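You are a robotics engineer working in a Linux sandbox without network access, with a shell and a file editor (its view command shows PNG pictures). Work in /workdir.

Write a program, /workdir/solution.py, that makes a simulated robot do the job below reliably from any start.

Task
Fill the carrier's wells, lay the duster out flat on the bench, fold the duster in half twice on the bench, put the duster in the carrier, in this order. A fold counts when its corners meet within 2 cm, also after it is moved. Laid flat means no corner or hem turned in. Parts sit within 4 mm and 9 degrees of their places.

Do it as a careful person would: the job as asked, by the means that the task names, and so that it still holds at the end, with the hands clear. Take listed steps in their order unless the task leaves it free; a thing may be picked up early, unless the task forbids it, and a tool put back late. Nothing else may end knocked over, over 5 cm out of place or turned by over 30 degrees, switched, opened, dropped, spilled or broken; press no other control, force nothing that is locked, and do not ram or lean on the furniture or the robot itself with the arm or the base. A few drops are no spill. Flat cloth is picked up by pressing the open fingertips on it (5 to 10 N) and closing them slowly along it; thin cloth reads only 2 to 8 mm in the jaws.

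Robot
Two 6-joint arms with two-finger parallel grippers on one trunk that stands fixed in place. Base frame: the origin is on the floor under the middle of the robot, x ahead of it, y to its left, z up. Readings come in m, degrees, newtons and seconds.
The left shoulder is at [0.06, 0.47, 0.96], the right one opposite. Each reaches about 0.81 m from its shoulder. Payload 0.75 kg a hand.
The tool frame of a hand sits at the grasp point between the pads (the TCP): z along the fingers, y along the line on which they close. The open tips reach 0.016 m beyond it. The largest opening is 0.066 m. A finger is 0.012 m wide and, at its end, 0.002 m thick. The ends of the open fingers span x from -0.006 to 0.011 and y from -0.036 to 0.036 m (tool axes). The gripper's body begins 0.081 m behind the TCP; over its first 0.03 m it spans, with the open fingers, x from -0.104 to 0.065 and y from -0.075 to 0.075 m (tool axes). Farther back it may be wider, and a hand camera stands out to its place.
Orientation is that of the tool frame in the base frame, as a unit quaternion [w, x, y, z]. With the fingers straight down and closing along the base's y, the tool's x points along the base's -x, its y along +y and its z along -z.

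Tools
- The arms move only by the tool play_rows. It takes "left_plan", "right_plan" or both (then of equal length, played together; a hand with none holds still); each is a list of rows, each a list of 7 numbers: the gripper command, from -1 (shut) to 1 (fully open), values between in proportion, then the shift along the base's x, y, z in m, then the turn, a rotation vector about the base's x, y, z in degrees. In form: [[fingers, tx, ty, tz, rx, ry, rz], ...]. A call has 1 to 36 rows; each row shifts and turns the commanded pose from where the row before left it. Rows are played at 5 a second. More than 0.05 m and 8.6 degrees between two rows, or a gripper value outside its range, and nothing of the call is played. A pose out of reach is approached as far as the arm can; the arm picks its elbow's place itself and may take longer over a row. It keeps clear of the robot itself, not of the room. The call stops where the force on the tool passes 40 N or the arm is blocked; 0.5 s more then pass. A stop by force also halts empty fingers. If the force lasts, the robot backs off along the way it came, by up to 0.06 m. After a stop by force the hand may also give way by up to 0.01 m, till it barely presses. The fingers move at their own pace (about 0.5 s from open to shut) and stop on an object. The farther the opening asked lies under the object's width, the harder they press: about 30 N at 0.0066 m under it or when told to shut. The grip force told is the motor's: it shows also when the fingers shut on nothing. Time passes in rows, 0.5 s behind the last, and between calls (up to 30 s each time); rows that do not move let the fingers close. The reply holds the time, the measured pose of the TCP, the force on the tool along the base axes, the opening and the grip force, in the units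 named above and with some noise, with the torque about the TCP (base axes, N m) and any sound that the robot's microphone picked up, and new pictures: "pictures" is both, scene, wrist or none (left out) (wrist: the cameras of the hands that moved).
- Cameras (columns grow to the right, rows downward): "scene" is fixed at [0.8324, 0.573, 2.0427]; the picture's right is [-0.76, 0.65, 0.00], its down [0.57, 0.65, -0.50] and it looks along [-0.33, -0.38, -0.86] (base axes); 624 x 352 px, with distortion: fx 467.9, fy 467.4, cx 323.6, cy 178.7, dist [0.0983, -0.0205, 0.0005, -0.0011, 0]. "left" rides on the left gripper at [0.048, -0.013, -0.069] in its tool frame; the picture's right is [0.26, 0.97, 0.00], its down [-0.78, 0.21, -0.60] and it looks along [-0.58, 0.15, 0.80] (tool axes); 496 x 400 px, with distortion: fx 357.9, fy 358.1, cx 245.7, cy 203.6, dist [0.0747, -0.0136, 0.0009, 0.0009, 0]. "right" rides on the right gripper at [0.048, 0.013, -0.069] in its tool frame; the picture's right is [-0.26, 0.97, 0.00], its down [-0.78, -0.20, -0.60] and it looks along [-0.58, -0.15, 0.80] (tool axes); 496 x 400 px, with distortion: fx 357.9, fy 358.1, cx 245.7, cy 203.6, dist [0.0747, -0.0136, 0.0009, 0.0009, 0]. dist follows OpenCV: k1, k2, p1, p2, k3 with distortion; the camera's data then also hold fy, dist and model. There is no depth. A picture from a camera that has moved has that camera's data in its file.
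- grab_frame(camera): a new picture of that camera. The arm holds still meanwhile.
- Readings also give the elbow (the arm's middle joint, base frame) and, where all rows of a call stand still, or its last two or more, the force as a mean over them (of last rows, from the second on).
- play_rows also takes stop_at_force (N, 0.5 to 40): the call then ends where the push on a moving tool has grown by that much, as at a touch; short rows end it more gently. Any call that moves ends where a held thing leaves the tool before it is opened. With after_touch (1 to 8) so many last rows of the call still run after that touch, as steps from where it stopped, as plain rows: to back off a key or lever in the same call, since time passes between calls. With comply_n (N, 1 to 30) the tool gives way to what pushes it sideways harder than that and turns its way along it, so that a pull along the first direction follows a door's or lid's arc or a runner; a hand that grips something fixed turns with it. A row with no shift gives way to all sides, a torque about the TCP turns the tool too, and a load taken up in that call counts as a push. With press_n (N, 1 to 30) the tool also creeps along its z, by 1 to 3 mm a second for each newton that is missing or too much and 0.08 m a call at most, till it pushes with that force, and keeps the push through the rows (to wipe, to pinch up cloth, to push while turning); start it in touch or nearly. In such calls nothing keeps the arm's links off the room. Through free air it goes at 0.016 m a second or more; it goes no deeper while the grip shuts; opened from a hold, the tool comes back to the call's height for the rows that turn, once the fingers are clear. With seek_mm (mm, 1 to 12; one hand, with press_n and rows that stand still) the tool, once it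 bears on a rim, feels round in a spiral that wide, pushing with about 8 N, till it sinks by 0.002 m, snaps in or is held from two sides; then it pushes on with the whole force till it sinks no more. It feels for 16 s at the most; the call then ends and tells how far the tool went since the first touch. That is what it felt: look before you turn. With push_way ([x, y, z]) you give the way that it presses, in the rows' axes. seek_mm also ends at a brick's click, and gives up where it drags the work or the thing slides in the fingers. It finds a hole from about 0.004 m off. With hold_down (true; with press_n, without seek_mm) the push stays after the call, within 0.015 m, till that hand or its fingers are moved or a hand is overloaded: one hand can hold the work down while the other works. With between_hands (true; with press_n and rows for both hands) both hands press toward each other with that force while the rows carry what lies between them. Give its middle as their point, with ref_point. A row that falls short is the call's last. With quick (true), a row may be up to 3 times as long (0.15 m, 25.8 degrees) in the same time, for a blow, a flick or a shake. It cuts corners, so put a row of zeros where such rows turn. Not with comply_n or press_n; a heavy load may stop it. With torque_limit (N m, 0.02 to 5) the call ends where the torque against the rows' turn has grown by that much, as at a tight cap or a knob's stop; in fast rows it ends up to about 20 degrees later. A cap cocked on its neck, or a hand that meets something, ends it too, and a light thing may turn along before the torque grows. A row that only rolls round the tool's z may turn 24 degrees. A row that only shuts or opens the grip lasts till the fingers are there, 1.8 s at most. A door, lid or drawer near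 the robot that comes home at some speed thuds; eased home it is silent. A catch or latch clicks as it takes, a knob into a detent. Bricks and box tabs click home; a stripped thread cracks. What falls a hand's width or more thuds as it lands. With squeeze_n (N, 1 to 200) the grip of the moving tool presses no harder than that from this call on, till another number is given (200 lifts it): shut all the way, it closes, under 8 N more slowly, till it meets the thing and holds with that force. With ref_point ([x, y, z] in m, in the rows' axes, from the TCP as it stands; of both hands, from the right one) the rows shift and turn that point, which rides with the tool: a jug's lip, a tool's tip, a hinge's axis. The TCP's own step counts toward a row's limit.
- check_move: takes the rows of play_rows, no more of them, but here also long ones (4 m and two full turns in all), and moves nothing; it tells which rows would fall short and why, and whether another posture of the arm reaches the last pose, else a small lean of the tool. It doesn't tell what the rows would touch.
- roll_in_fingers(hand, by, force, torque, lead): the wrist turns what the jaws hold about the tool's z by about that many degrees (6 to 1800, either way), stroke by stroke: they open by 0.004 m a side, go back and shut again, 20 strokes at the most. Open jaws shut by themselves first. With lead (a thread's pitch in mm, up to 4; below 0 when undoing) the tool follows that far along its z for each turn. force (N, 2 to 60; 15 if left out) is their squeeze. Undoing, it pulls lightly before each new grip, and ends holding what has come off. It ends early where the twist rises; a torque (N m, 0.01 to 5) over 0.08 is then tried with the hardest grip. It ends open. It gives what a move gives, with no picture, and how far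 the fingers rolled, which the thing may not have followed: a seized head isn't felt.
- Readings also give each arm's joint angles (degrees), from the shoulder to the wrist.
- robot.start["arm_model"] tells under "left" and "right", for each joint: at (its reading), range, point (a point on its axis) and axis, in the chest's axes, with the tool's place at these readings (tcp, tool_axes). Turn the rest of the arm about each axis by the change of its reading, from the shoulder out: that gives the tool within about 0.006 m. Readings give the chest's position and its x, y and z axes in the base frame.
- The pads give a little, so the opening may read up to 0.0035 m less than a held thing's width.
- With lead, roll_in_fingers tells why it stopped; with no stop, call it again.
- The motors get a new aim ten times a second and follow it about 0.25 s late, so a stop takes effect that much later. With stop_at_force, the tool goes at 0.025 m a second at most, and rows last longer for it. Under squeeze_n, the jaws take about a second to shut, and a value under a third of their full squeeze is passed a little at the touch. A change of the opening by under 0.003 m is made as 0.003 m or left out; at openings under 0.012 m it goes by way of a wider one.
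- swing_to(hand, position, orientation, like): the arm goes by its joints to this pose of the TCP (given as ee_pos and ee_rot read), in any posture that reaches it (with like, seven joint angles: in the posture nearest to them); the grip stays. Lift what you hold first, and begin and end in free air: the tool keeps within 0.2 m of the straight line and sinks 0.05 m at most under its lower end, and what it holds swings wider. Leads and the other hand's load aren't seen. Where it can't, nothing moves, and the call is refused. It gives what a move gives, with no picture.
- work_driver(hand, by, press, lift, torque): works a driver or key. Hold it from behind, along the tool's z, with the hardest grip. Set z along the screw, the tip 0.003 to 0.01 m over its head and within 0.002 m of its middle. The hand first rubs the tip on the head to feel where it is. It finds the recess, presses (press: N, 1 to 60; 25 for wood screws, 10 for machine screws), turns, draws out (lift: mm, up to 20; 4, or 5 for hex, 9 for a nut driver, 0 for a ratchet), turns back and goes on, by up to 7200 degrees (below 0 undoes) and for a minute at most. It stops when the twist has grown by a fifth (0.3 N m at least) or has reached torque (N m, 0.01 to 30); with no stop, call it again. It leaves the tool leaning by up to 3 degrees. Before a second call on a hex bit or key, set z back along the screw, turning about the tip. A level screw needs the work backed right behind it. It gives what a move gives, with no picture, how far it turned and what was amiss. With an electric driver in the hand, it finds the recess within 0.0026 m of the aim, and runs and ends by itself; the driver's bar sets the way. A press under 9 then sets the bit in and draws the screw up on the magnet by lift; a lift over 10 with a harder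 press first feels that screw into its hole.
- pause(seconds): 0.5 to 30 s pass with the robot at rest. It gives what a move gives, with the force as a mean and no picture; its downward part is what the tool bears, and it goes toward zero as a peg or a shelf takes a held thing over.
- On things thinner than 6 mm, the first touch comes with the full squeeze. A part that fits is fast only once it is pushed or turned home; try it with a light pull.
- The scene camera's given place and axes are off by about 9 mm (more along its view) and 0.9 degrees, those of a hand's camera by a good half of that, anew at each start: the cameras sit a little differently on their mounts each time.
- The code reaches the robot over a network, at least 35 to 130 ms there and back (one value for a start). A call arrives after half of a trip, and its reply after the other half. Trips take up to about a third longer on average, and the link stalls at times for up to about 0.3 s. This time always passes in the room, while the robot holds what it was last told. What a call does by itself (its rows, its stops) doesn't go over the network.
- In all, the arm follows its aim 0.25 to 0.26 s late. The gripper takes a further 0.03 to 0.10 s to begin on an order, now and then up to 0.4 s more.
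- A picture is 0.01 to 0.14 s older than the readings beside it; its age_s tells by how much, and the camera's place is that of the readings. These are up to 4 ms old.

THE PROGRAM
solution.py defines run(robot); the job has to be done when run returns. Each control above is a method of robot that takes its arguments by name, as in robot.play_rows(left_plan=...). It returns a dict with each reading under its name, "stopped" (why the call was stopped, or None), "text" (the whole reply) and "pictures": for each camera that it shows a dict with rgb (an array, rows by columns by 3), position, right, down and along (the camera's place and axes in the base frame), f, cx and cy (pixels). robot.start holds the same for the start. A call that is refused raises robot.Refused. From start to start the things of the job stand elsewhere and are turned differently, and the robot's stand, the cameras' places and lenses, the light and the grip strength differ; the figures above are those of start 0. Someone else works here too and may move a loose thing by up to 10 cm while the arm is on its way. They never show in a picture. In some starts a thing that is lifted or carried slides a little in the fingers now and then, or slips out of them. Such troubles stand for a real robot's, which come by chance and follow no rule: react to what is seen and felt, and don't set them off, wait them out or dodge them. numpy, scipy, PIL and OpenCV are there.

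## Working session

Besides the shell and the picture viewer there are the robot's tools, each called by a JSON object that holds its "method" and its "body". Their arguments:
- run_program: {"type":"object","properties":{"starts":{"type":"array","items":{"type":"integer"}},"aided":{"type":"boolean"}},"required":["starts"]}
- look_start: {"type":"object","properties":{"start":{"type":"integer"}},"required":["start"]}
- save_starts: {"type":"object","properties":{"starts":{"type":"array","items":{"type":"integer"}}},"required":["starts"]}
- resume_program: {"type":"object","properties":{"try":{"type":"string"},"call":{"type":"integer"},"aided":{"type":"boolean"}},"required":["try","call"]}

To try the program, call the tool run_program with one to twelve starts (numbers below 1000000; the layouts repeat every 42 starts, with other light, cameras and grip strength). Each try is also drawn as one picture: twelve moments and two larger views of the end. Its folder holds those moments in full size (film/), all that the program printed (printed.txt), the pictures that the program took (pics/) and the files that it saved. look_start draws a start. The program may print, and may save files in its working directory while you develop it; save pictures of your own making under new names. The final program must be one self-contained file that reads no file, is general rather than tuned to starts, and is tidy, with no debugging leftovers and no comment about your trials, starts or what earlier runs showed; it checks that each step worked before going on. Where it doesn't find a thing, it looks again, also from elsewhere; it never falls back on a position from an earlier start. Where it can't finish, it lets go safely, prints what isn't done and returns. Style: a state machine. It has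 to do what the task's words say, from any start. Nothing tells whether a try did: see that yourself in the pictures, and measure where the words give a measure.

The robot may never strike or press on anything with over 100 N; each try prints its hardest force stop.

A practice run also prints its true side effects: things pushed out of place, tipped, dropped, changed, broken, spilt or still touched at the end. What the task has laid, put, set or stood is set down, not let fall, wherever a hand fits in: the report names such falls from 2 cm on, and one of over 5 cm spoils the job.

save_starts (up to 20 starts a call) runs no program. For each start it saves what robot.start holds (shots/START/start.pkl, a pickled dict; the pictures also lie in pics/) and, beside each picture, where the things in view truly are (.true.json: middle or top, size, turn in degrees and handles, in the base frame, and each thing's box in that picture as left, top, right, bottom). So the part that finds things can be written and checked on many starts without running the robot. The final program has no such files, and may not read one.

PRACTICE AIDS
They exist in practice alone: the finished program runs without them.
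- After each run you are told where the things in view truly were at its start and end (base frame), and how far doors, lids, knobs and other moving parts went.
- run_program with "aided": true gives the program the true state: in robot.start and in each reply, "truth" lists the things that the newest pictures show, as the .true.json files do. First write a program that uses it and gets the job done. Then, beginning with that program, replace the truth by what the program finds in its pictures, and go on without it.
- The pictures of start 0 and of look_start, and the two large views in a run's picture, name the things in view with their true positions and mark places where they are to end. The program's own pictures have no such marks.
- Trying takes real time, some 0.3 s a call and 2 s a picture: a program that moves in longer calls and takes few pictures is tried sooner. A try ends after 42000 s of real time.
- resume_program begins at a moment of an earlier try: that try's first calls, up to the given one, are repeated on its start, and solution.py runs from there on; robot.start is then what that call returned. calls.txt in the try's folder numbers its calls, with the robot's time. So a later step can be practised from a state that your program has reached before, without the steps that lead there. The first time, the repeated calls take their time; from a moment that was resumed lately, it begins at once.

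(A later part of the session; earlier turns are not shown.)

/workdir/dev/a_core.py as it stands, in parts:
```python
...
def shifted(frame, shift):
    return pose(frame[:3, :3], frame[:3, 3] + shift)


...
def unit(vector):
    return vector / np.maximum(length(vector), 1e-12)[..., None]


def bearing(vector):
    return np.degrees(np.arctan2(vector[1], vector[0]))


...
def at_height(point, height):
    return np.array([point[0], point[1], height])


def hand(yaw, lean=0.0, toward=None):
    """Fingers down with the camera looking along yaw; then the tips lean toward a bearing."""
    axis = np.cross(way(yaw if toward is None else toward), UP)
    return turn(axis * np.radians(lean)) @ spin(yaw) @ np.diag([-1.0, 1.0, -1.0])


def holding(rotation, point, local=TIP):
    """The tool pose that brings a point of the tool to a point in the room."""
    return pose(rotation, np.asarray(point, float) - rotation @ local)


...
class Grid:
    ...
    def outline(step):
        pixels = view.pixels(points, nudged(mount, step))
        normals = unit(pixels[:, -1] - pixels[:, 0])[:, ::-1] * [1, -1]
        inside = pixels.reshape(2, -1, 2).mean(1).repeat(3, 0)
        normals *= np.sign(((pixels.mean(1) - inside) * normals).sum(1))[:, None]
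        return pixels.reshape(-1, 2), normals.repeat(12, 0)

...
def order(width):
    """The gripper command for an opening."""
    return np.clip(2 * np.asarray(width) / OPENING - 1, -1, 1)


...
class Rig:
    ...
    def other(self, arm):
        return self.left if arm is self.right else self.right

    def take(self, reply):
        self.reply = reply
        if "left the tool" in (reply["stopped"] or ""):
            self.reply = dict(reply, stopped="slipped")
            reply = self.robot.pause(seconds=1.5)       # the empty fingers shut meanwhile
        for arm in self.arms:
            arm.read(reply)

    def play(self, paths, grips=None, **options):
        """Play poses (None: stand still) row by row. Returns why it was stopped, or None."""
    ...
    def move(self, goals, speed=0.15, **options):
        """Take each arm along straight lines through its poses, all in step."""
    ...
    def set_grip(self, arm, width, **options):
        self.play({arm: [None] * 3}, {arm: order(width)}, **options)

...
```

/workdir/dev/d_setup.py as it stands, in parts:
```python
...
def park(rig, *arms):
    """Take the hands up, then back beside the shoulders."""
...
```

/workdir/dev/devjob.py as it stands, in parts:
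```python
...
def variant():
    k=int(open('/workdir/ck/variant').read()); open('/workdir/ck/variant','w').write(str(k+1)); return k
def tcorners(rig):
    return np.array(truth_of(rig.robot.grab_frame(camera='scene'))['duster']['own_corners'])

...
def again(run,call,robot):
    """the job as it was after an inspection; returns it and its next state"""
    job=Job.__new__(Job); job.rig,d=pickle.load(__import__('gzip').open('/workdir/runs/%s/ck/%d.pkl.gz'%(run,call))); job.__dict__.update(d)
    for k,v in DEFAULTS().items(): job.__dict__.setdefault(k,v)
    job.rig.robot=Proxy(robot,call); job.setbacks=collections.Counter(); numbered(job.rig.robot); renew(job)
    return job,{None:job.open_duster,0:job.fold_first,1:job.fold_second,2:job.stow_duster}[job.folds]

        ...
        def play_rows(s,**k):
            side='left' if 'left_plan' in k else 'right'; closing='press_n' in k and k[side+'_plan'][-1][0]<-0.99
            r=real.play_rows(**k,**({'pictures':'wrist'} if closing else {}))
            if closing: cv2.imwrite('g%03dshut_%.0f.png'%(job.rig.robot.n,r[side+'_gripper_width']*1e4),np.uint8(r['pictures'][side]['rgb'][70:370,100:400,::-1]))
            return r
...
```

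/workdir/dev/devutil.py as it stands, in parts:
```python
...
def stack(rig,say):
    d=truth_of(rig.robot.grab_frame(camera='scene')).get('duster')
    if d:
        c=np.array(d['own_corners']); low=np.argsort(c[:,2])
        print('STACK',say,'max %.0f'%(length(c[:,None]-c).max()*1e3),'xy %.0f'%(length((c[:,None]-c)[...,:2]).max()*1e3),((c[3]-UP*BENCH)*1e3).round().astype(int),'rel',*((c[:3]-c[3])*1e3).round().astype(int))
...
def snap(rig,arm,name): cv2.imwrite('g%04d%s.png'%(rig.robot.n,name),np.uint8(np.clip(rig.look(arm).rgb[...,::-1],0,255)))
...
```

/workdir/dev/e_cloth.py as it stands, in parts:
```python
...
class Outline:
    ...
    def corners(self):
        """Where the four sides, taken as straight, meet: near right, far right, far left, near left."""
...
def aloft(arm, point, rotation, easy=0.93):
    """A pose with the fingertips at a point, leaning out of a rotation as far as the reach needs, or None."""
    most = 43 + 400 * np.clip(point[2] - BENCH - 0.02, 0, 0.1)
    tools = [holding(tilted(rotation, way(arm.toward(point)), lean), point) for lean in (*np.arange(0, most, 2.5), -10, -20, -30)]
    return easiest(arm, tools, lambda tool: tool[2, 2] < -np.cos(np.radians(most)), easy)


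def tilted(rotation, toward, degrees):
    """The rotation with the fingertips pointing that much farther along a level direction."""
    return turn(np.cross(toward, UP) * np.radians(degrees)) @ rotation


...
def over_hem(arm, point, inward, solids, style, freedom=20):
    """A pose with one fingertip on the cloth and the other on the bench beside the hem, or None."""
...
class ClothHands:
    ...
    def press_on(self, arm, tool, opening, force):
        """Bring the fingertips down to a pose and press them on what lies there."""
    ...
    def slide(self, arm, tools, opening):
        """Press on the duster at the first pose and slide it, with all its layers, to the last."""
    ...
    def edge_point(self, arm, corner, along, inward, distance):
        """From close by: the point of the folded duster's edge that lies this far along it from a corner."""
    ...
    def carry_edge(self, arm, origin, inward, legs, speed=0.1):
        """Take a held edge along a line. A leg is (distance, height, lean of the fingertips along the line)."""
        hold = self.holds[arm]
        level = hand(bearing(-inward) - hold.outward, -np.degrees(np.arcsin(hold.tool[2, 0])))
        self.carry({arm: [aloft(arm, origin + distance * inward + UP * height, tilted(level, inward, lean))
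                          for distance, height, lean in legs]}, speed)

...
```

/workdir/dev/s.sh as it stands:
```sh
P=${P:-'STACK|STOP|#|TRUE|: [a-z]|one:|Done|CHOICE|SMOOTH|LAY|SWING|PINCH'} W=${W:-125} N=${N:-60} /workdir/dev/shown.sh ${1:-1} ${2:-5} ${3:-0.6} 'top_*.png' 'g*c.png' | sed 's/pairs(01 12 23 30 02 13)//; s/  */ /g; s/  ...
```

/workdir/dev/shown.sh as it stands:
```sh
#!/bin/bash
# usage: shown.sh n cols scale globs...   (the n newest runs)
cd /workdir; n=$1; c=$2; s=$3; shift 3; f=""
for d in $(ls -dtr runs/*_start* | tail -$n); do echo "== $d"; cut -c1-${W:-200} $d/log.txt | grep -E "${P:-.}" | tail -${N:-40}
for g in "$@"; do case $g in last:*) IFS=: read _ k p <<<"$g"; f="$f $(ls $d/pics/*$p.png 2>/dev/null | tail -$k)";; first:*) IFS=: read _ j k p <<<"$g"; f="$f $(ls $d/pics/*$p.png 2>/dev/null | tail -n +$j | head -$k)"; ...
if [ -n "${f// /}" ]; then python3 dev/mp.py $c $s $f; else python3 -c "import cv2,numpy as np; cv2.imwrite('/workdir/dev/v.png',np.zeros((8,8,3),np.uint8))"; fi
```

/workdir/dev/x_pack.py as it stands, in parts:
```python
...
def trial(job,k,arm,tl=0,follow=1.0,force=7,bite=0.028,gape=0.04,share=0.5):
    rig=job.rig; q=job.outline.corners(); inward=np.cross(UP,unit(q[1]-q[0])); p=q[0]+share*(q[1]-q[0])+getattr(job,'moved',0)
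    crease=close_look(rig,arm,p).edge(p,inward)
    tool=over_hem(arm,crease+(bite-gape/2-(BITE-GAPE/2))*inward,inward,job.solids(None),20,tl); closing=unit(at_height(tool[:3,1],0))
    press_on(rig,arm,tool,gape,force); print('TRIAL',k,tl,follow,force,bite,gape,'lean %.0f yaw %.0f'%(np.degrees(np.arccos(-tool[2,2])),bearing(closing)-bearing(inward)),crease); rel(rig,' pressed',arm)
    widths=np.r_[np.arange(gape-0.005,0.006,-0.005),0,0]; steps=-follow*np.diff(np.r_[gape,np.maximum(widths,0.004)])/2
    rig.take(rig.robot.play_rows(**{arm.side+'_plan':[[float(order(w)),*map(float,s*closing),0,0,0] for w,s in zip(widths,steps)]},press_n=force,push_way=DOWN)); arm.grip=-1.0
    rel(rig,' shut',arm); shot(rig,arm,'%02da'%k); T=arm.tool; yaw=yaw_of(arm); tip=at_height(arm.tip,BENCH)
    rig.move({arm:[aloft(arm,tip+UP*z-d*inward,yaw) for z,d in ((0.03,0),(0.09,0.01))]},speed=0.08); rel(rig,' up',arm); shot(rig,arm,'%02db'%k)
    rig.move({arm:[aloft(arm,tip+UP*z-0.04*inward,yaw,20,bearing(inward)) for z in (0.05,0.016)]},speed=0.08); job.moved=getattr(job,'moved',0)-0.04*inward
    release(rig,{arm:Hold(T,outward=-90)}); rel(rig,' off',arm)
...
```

View /workdir/dev/v.png

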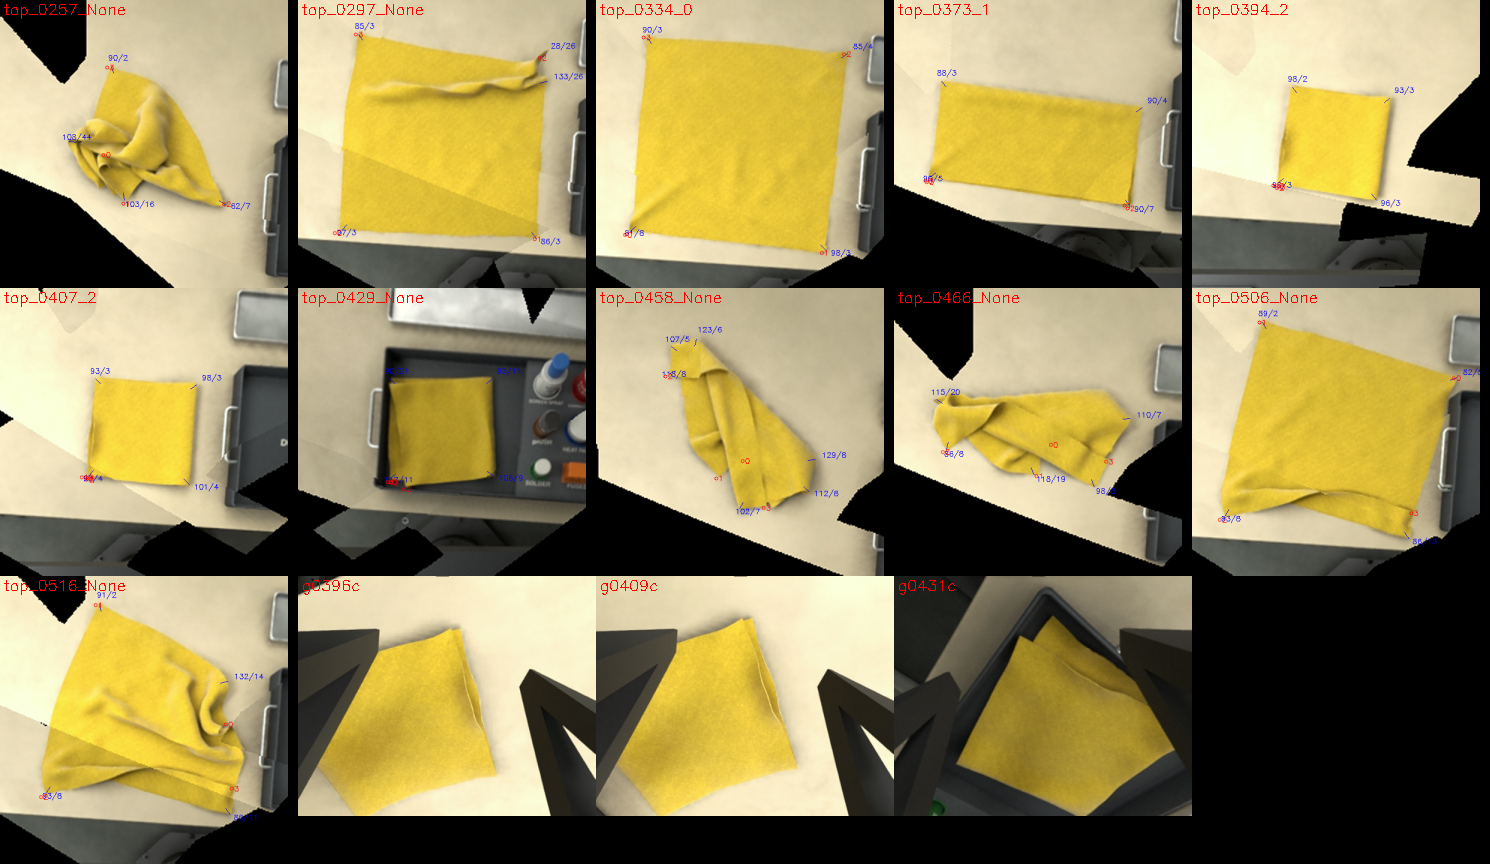

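```bash
cd /workdir; ls runs/141_start21/ck; grep -E "^(4[012][0-9]) " runs/141_start21/log.txt | cut -c1-150; cat > dev/x_crease.py <<'E'
from devjob import *
def tilt_of(arm,inward): T=arm.tool; return np.degrees(np.arcsin(T[2,1]*np.sign(T[:3,1]@inward)))
def probe(job):
    h=job.hands; rig=job.rig; R=rig.right; q=job.outline.corners(); X=unit(q[1]-q[0]); Y=np.cross(UP,X); park(rig,rig.left)
    p=h.edge_point(R,q[0],X,Y,SIDE/4)
    for tl in (0,3,5,8):
        T=over_hem(R,p,Y,h.solids,Pinch(0.06,1,tl,tl)); h.press_on(R,T,0.06,4); out=[]
        for f in (4,8,16):
            rig.play({R:[None]*6},press_n=f,push_way=DOWN); out.append('%d N: z %.1f tilt %.1f'%(f,(R.tip[2]-BENCH)*1e3,tilt_of(R,Y)))
        print('PROBE',tl,'lean %.0f yaw %.0f'%(-np.degrees(np.arcsin(T[2,0])),bearing(T[:3,1])-bearing(Y)),*out,rig.reply['right_wrist_torque']); snap(rig,R,'c'); rig.move({R:shifted(T,UP*0.04)})
    stack(rig,'end')
E
cat > solution.py <<'E'
import sys; sys.path.insert(0,'/workdir/dev')
from x_crease import *
@guarded
def run(robot):
    job,st=again('141_start21',409,robot); probe(job)
E
```

```text
257.pkl.gz
297.pkl.gz
334.pkl.gz
373.pkl.gz
397.pkl.gz
410.pkl.gz
432.pkl.gz
458.pkl.gz
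466.pkl.gz
506.pkl.gz
516.pkl.gz
402    SLID l t=745 tip [0.391 0.09  0.744] lean 0 str 0.83 F [-3.2  5.8  6.1] w 65.9 miss [-5. -3. -4.] 
407    SHAPE area 0.0296 sides [174. 171. 166. 175.] corners [-5. -3. -2. -4.] strays [-1. -2. -3. -3.] [2. 4. 3. 3.] at [0.3025 0.0587]
407    TRUE open 0.27 top 0.758 pairs(01 12 23 30 02 13) [7. 9. 5. 3. 5. 9.] z [2. 3. 5. 1.]
408 STACK seen max 9 xy 9 [318 229   1] rel [2 2 1] [2 9 2] [-2  1  4]
410 STATE folds 2 t=754
413    EDGE 0.0068 0.0040
419    PINCH r t=773 tip [0.39  0.105 0.768] lean 25 str 0.95 F [ 3.7  7.7 -2.3] w 10.2  
420    carried r t=774 tip [0.396 0.132 0.802] lean 38 str 0.93 F [ 4.4  9.5 -3.1] w 10.2 miss [ 3. -1.  6.] 
422 STACK taken max 17 xy 16 [308 243   1] rel [2 3 1] [1 9 2] [-1 -7  6]
423    carried r t=780 tip [ 0.37  -0.159  0.776] lean 21 str 0.61 F [ 2.8  2.9 -3.9] w 10.2 miss [ -1.  -1. -15.] 
425    carried r t=784 tip [ 0.367 -0.185  0.865] lean 22 str 0.70 F [ 0.9 -1.1 -2.9] w 36.2 miss [ 0. -1. -1.] 
429    SHAPE area 0.0308 sides [167. 171. 183. 181.] corners [ -6.   1.  -2. -16.] strays [ -2.   0.  -8. -12.] [3. 4. 3. 3.] at [ 0.2913 -0.1892]
429    TRUE open 0.27 top 0.77 pairs(01 12 23 30 02 13) [ 4. 30. 24.  2. 26.  7.] z [ 6.  8. 10.  5.]
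```

{"method": "resume_program", "body": {"try": "141_start21", "call": 409, "aided": true}}

```text
start 21: the program ran to its end; ended at 754 s after 0 calls; force stops 0; side effects: none; picture: runs/142_start21/film.png
truly, at the start (base frame, m): screen spray middle [0.56, -0.301, 0.796], turned -95.0 degrees; contact cleaner middle [0.571, -0.172, 0.791], turned -95.0 degrees; dusting brush middle [0.582, -0.047, 0.784], turned -95.0 degrees; heat paste middle [0.554, -0.366, 0.767], turned -95.0 degrees; solder dispenser middle [0.565, -0.237, 0.775], turned -95.0 degrees; fuse pack middle [0.576, -0.107, 0.77], turned -95.0 degrees; duster middle [0.501, 0.265, 0.761], its own corners [[0.476, 0.273, 0.741], [0.418, 0.207, 0.761], [0.625, 0.231, 0.741], [0.544, 0.368, 0.742]], 24% lying open; carrier top [0.38, -0.115, 0.744], turned -93.0 degrees; folded blue t-shirt middle [0.426, -0.588, 0.769], turned -92.0 degrees; folded blue t-shirt middle [0.432, -0.595, 0.749], turned -95.0 degrees
truly, at the end (base frame, m): screen spray middle [0.436, -0.264, 0.796], turned -59.0 degrees; contact cleaner middle [0.433, -0.327, 0.791], turned -110.0 degrees; dusting brush middle [0.369, -0.26, 0.784], turned -148.0 degrees; heat paste middle [0.365, -0.323, 0.767], turned -100.0 degrees; solder dispenser middle [0.298, -0.257, 0.775], turned -78.0 degrees; fuse pack middle [0.294, -0.318, 0.77], turned -94.0 degrees; duster middle [0.391, 0.147, 0.744], its own corners [[0.32, 0.231, 0.742], [0.32, 0.238, 0.743], [0.316, 0.23, 0.745], [0.318, 0.229, 0.741]], 27% lying open; bench top [0.568, -0.111, 0.74], turned -93.0 degrees; carrier top [0.373, -0.116, 0.744], turned -94.0 degrees; folded blue t-shirt middle [0.426, -0.588, 0.769], turned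 -92.0 degrees; house-call carrier middle [0.369, -0.18, 0.757], turned -94.0 degrees
```

```bash
cd /workdir; P=. W=170 dev/s.sh 1 4 0.8
```

```text
== runs/142_start21
```

View /workdir/dev/v.png

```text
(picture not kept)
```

```bash
cd /workdir; sed -i "s/,409,/,410,/" solution.py
```

```text
(no output)
```

{"method": "resume_program", "body": {"try": "141_start21", "call": 409, "aided": true}}

```text
start 21: the program ran to its end; ended at 761 s after 3 calls; force stops 0; side effects: none; picture: runs/143_start21/film.png
truly, at the start (base frame, m): screen spray middle [0.56, -0.301, 0.796], turned -95.0 degrees; contact cleaner middle [0.571, -0.172, 0.791], turned -95.0 degrees; dusting brush middle [0.582, -0.047, 0.784], turned -95.0 degrees; heat paste middle [0.554, -0.366, 0.767], turned -95.0 degrees; solder dispenser middle [0.565, -0.237, 0.775], turned -95.0 degrees; fuse pack middle [0.576, -0.107, 0.77], turned -95.0 degrees; duster middle [0.501, 0.265, 0.761], its own corners [[0.476, 0.273, 0.741], [0.418, 0.207, 0.761], [0.625, 0.231, 0.741], [0.544, 0.368, 0.742]], 24% lying open; carrier top [0.38, -0.115, 0.744], turned -93.0 degrees; folded blue t-shirt middle [0.426, -0.588, 0.769], turned -92.0 degrees; folded blue t-shirt middle [0.432, -0.595, 0.749], turned -95.0 degrees
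truly, at the end (base frame, m): screen spray middle [0.436, -0.264, 0.796], turned -59.0 degrees; contact cleaner middle [0.433, -0.327, 0.791], turned -110.0 degrees; dusting brush middle [0.369, -0.26, 0.784], turned -148.0 degrees; heat paste middle [0.365, -0.323, 0.767], turned -100.0 degrees; solder dispenser middle [0.298, -0.257, 0.775], turned -78.0 degrees; fuse pack middle [0.294, -0.318, 0.77], turned -94.0 degrees; duster middle [0.391, 0.147, 0.744], its own corners [[0.32, 0.231, 0.742], [0.32, 0.238, 0.743], [0.316, 0.23, 0.745], [0.318, 0.229, 0.741]], 27% lying open; bench top [0.568, -0.111, 0.74], turned -93.0 degrees; carrier top [0.373, -0.116, 0.744], turned -94.0 degrees; blue plug middle [0.347, 0.689, 0.746], turned -93.0 degrees; house-call carrier middle [0.369, -0.18, 0.757], turned -94.0 degrees; white plug middle [0.347, 0.744, 0.746], turned -93.0 degrees; blue lead middle [0.477, 0.68, 0.743]; white lead middle [0.481, 0.734, 0.743]; yellow plug middle [0.359, 0.798, 0.746], turned -93.0 degrees; long steel tray middle [0.568, -0.207, 0.746], turned -95.0 degrees
413 CRASH job,st=again('141_start21',410,robot); probe(job) | File "/workdir/dev/x_crease.py", line 7, in probe | T=over_hem(R,p,Y,h.solids,Pinch(0.06,1,tl,tl)); h.press_on(R,T,0.06,4); out=[] | File "/workdir/dev/e_cloth.py", line 332, in press_on | raise Setback("a place on the duster is out of reach") | a_core.Setback: a place on the duster is out of reach
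```

```bash
cd /workdir; P=. W=170 dev/s.sh 1 4 0.8
```

```text
== runs/143_start21
413 EDGE 0.0070 0.0040
```

View /workdir/dev/v.png

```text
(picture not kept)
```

```bash
cd /workdir; sed -i 's/T=over_hem(R,p,Y,h.solids,Pinch(0.06,1,tl,tl));/T=over_hem(R,p,Y,h.solids,CREASE); T=holding(tilted(T[:3,:3],unit(at_height(T[:3,1],0)),tl-CREASE.tilt),apply(T,TIP));/' dev/x_crease.py
```

```text
(no output)
```

{"method": "resume_program", "body": {"try": "141_start21", "call": 409, "aided": true}}

```text
start 21: the program ran to its end; ended at 809 s after 40 calls; force stops 0; side effects: none; picture: runs/144_start21/film.png
truly, at the start (base frame, m): screen spray middle [0.56, -0.301, 0.796], turned -95.0 degrees; contact cleaner middle [0.571, -0.172, 0.791], turned -95.0 degrees; dusting brush middle [0.582, -0.047, 0.784], turned -95.0 degrees; heat paste middle [0.554, -0.366, 0.767], turned -95.0 degrees; solder dispenser middle [0.565, -0.237, 0.775], turned -95.0 degrees; fuse pack middle [0.576, -0.107, 0.77], turned -95.0 degrees; duster middle [0.501, 0.265, 0.761], its own corners [[0.476, 0.273, 0.741], [0.418, 0.207, 0.761], [0.625, 0.231, 0.741], [0.544, 0.368, 0.742]], 24% lying open; carrier top [0.38, -0.115, 0.744], turned -93.0 degrees; folded blue t-shirt middle [0.426, -0.588, 0.769], turned -92.0 degrees; folded blue t-shirt middle [0.432, -0.595, 0.749], turned -95.0 degrees
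truly, at the end (base frame, m): screen spray middle [0.436, -0.264, 0.796], turned -59.0 degrees; contact cleaner middle [0.433, -0.327, 0.791], turned -110.0 degrees; dusting brush middle [0.369, -0.26, 0.784], turned -148.0 degrees; heat paste middle [0.365, -0.323, 0.767], turned -100.0 degrees; solder dispenser middle [0.298, -0.257, 0.775], turned -78.0 degrees; fuse pack middle [0.294, -0.318, 0.77], turned -94.0 degrees; duster middle [0.393, 0.152, 0.744], its own corners [[0.322, 0.236, 0.742], [0.322, 0.242, 0.743], [0.318, 0.235, 0.745], [0.32, 0.234, 0.741]], 26% lying open; bench top [0.568, -0.111, 0.74], turned -93.0 degrees; carrier top [0.373, -0.116, 0.744], turned -94.0 degrees; blue plug middle [0.347, 0.689, 0.746], turned -93.0 degrees; house-call carrier middle [0.369, -0.18, 0.757], turned -94.0 degrees; white plug middle [0.347, 0.744, 0.746], turned -93.0 degrees; blue lead middle [0.477, 0.68, 0.743]; long steel tray middle [0.568, -0.207, 0.746], turned -95.0 degrees; white lead middle [0.481, 0.734, 0.743]; yellow plug middle [0.359, 0.798, 0.746], turned -93.0 degrees
```

```bash
cd /workdir; P=. W=170 dev/s.sh 1 4 0.8
```

```text
== runs/144_start21
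413 EDGE 0.0068 0.0040
417 #417 ['right hand out of reach, approached as far as the arm can: row 4 (row 4: joint 2 at its end (1 is at the shoulder); short by 0.0 m and 0.0 degrees)']
420 #420 ['right hand out of reach, approached as far as the arm can: row 3 (row 3: joint 2 at its end (1 is at the shoulder); short by 0.0 m and 0.0 degrees)']
420 PROBE 0 lean 20 yaw 10 4 N: z 6.8 tilt 0.7 8 N: z 6.7 tilt 0.7 16 N: z 6.2 tilt 1.5 [0.26, 0.17, 0.03]
429 PROBE 3 lean 20 yaw 10 4 N: z 6.3 tilt 2.8 8 N: z 6.2 tilt 2.7 16 N: z 6.1 tilt 2.7 [-0.65, 0.15, -0.22]
438 PROBE 5 lean 20 yaw 10 4 N: z 7.9 tilt 4.9 8 N: z 7.8 tilt 4.9 16 N: z 7.8 tilt 5.0 [-0.93, 0.28, -0.3]
447 PROBE 8 lean 20 yaw 10 4 N: z 9.7 tilt 8.4 8 N: z 9.6 tilt 8.4 16 N: z 9.5 tilt 8.5 [-0.9, 0.2, -0.28]
450 STACK end max 8 xy 8 [320 234 1] rel [2 2 1] [2 8 2] [-2 1 4]
```

View /workdir/dev/v.png

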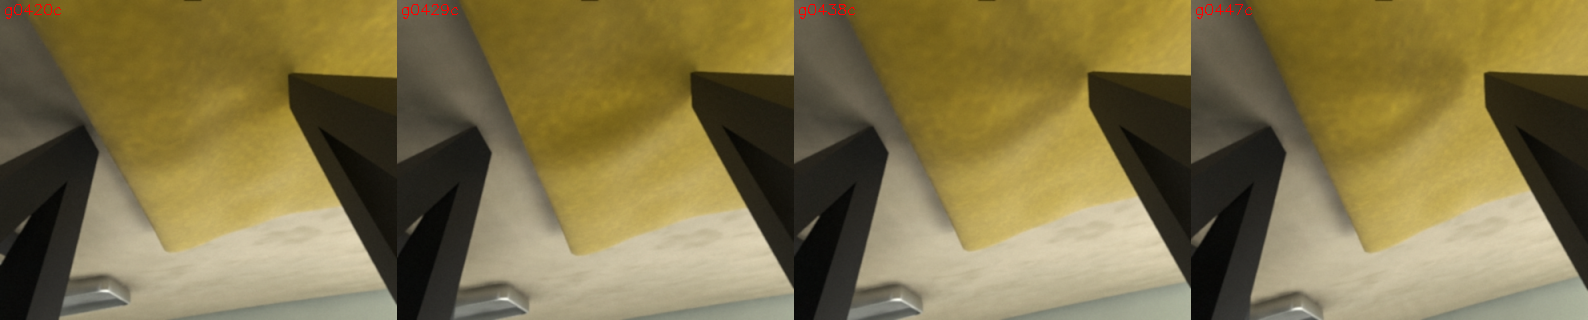

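```bash
cd /workdir; cat >> dev/x_crease.py <<'E'
def trial(job,name,e,dh0,dh1,cap,gape=0.06,force=7,lip=0.008,share=0.5,arm=None,back=True):
    h=job.hands; rig=job.rig; R=arm or rig.right; L=rig.left; q=job.outline.corners(); X=unit(q[1]-q[0]); Y=np.cross(UP,X); park(rig,rig.other(R))
    p=h.edge_point(R,q[0],X,Y,SIDE/2*share); c0=tcorners(rig)
    T=over_hem(R,p,Y,h.solids,CREASE); C=unit(at_height(T[:3,1],0)); level=tilted(T[:3,:3],C,-CREASE.tilt); inner=p+(gape-lip)*C
    def at(w,shift=np.zeros(3)):
        dh=np.interp(w,[0.03,gape-0.01],[dh1,dh0])*1e-3
        return holding(tilted(level,C,min(np.degrees(np.arcsin(min(dh/w,1))),cap)-e),inner+shift+UP*(dh-0.002),TIP+np.array([0,w/2,0]))
    h.press_on(R,at(gape),gape,force); t0=tilt_of(R,Y)
    widths=np.r_[np.arange(gape-0.005,0.006,-0.005),0,0]; P=[at(max(w,0.006)) for w in np.r_[gape,widths]]
    rows=[[float(v) for v in (order(w),*gap(a,b)[3:],*np.degrees(gap(a,b)[:3]))] for w,a,b in zip(widths,P,P[1:])]
    rig.take(rig.robot.play_rows(**{R.side+'_plan':rows[:6]},press_n=force,push_way=DOWN)); R.grip=rows[5][0]; snap(rig,R,'c')
    rig.take(rig.robot.play_rows(**{R.side+'_plan':rows[6:]},press_n=force,push_way=DOWN)); R.grip=-1.0; c1=tcorners(rig)
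    rig.move({R:shifted(R.tool,UP*0.025)},speed=0.08); h.holds[R]=Hold(T,outward=bearing(-Y)-bearing(T[:3,1])+90)
    h.carry_edge(R,p,Y,[(0.06,0.06,12),(-0.005,0.062,15)],speed=0.07); snap(rig,R,'c'); w=R.width; c2=tcorners(rig)
    rel=lambda c:(((c-c0)[:3]-(c-c0)[3])@Y*1e3).round().astype(int)
    print('TRIAL',name,'tilt %.1f w %.1f push %.0f'%(t0,w*1e3,(c1-c0)[3]@Y*1e3),rel(c1),'drag %.0f'%((c2-c0)[3]@Y*1e3),rel(c2))
    if not back: return
    h.carry_edge(R,p,Y,[(0.01,0.04,5)],speed=0.07); rig.set_grip(R,0.05); h.carry_edge(R,p,Y,[(0.0,0.05,0),(-0.03,0.07,0)]); h.holds.clear(); park(rig,R)
    c=tcorners(rig); d=c0[3]-c[3]; a=q[2:].mean(0)-d-0.04*Y
    h.slide(L,[aloft(L,at_height(s,BENCH),hand(bearing(-Y))) for s in (a,a+d)],0.066); stack(rig,'back')
E
cat > solution.py <<'E'
import sys; sys.path.insert(0,'/workdir/dev')
from x_crease import *
V={'A':(3.2,3.5,16),'B':(3.2,6,20),'C':(3.2,1.6,3.2)}
@guarded
def run(robot):
    job,st=again('141_start21',410,robot)
    for n in ('AAB','BBA','CCA')[variant()]: trial(job,n,1.2,*V[n])
E
echo 0 > ck/variant
```

```text
(no output)
```

{"method": "resume_program", "body": {"try": "141_start21", "call": 409, "aided": true}}

```text
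start 21: the program ran to its end; ended at 886 s after 85 calls; force stops 0; side effects: none; picture: runs/145_start21/film.png
truly, at the start (base frame, m): screen spray middle [0.56, -0.301, 0.796], turned -95.0 degrees; contact cleaner middle [0.571, -0.172, 0.791], turned -95.0 degrees; dusting brush middle [0.582, -0.047, 0.784], turned -95.0 degrees; heat paste middle [0.554, -0.366, 0.767], turned -95.0 degrees; solder dispenser middle [0.565, -0.237, 0.775], turned -95.0 degrees; fuse pack middle [0.576, -0.107, 0.77], turned -95.0 degrees; duster middle [0.501, 0.265, 0.761], its own corners [[0.476, 0.273, 0.741], [0.418, 0.207, 0.761], [0.625, 0.231, 0.741], [0.544, 0.368, 0.742]], 24% lying open; carrier top [0.38, -0.115, 0.744], turned -93.0 degrees; folded blue t-shirt middle [0.426, -0.588, 0.769], turned -92.0 degrees; folded blue t-shirt middle [0.432, -0.595, 0.749], turned -95.0 degrees
truly, at the end (base frame, m): screen spray middle [0.436, -0.264, 0.796], turned -59.0 degrees; contact cleaner middle [0.433, -0.327, 0.791], turned -110.0 degrees; dusting brush middle [0.369, -0.26, 0.784], turned -148.0 degrees; heat paste middle [0.365, -0.323, 0.767], turned -100.0 degrees; solder dispenser middle [0.298, -0.257, 0.775], turned -78.0 degrees; fuse pack middle [0.294, -0.318, 0.77], turned -94.0 degrees; duster middle [0.409, 0.152, 0.745], its own corners [[0.32, 0.221, 0.742], [0.318, 0.226, 0.745], [0.308, 0.186, 0.746], [0.319, 0.218, 0.741]], 27% lying open; bench top [0.568, -0.111, 0.74], turned -93.0 degrees; carrier top [0.373, -0.116, 0.744], turned -94.0 degrees; folded blue t-shirt middle [0.426, -0.588, 0.769], turned -92.0 degrees; house-call carrier middle [0.369, -0.18, 0.757], turned -94.0 degrees; long steel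 tray middle [0.568, -0.207, 0.746], turned -95.0 degrees
```

{"method": "resume_program", "body": {"try": "141_start21", "call": 409, "aided": true}}

```text
start 21: the program ran to its end; ended at 809 s after 34 calls; force stops 0; side effects: none; picture: runs/146_start21/film.png
truly, at the start (base frame, m): screen spray middle [0.56, -0.301, 0.796], turned -95.0 degrees; contact cleaner middle [0.571, -0.172, 0.791], turned -95.0 degrees; dusting brush middle [0.582, -0.047, 0.784], turned -95.0 degrees; heat paste middle [0.554, -0.366, 0.767], turned -95.0 degrees; solder dispenser middle [0.565, -0.237, 0.775], turned -95.0 degrees; fuse pack middle [0.576, -0.107, 0.77], turned -95.0 degrees; duster middle [0.501, 0.265, 0.761], its own corners [[0.476, 0.273, 0.741], [0.418, 0.207, 0.761], [0.625, 0.231, 0.741], [0.544, 0.368, 0.742]], 24% lying open; carrier top [0.38, -0.115, 0.744], turned -93.0 degrees; folded blue t-shirt middle [0.426, -0.588, 0.769], turned -92.0 degrees; folded blue t-shirt middle [0.432, -0.595, 0.749], turned -95.0 degrees
truly, at the end (base frame, m): screen spray middle [0.436, -0.264, 0.796], turned -59.0 degrees; contact cleaner middle [0.433, -0.327, 0.791], turned -110.0 degrees; dusting brush middle [0.369, -0.26, 0.784], turned -148.0 degrees; heat paste middle [0.365, -0.323, 0.767], turned -100.0 degrees; solder dispenser middle [0.298, -0.257, 0.775], turned -78.0 degrees; fuse pack middle [0.294, -0.318, 0.77], turned -94.0 degrees; duster middle [0.394, 0.147, 0.745], its own corners [[0.317, 0.228, 0.742], [0.316, 0.235, 0.744], [0.315, 0.208, 0.746], [0.315, 0.226, 0.741]], 27% lying open; bench top [0.568, -0.111, 0.74], turned -93.0 degrees; carrier top [0.373, -0.116, 0.744], turned -94.0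 degrees; house-call carrier middle [0.369, -0.18, 0.757], turned -94.0 degrees; blue plug middle [0.347, 0.689, 0.746], turned -93.0 degrees; white plug middle [0.347, 0.744, 0.746], turned -93.0 degrees; blue lead middle [0.477, 0.68, 0.743]; white lead middle [0.481, 0.734, 0.743]; yellow plug middle [0.359, 0.798, 0.746], turned -93.0 degrees; long steel tray middle [0.568, -0.207, 0.746], turned -95.0 degrees
444 CRASH File "solution.py", line 7, in run | for n in ('AAB','BBA','CCA')[variant()]: trial(job,n,1.2,*V[n]) | File "/workdir/dev/x_crease.py", line 15, in trial | T=over_hem(R,p,Y,h.solids,CREASE); C=unit(at_height(T[:3,1],0)); level=tilted(T[:3,:3],C,-CREASE.tilt); inner=p+(gape-lip)*C | TypeError: 'NoneType' object is not subscriptable
```

```bash
cd /workdir; P='TRIAL|STACK|#|STOP' W=170 dev/s.sh 2 6 0.55
```

```text
== runs/145_start21
426 TRIAL A tilt 2.2 w 9.0 push -18 [1 0 0] drag -59 [ 1 0 -30]
438 STACK back max 37 xy 37 [316 226 1] rel [1 3 1] [-1 9 4] [-13 -26 4]
454 TRIAL A tilt 2.1 w 3.5 push 10 [ 0 0 -10] drag -62 [ -1 -2 -11]
466 STACK back max 47 xy 47 [314 221 1] rel [1 2 1] [-1 7 3] [ -9 -39 5]
475 STOP row 6 (right hand): the held thing left the tool; the commanded pose is now the
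483 TRIAL B tilt 2.3 w 3.5 push 10 [1 0 5] drag -60 [0 0 5]
495 STACK back max 41 xy 41 [319 218 1] rel [1 3 1] [-1 8 4] [-11 -32 5]
== runs/146_start21
419 STOP row 6 (right hand): the held thing left the tool; the commanded pose is now the
421 STOP row 1 (right hand): the held thing left the tool; the commanded pose is now the
428 TRIAL B tilt 2.2 w 2.9 push 18 [ 1 0 -16] drag -54 [ 0 -1 -22]
440 STACK back max 27 xy 27 [315 226 1] rel [2 2 1] [1 9 3] [ 0 -18 5]
```

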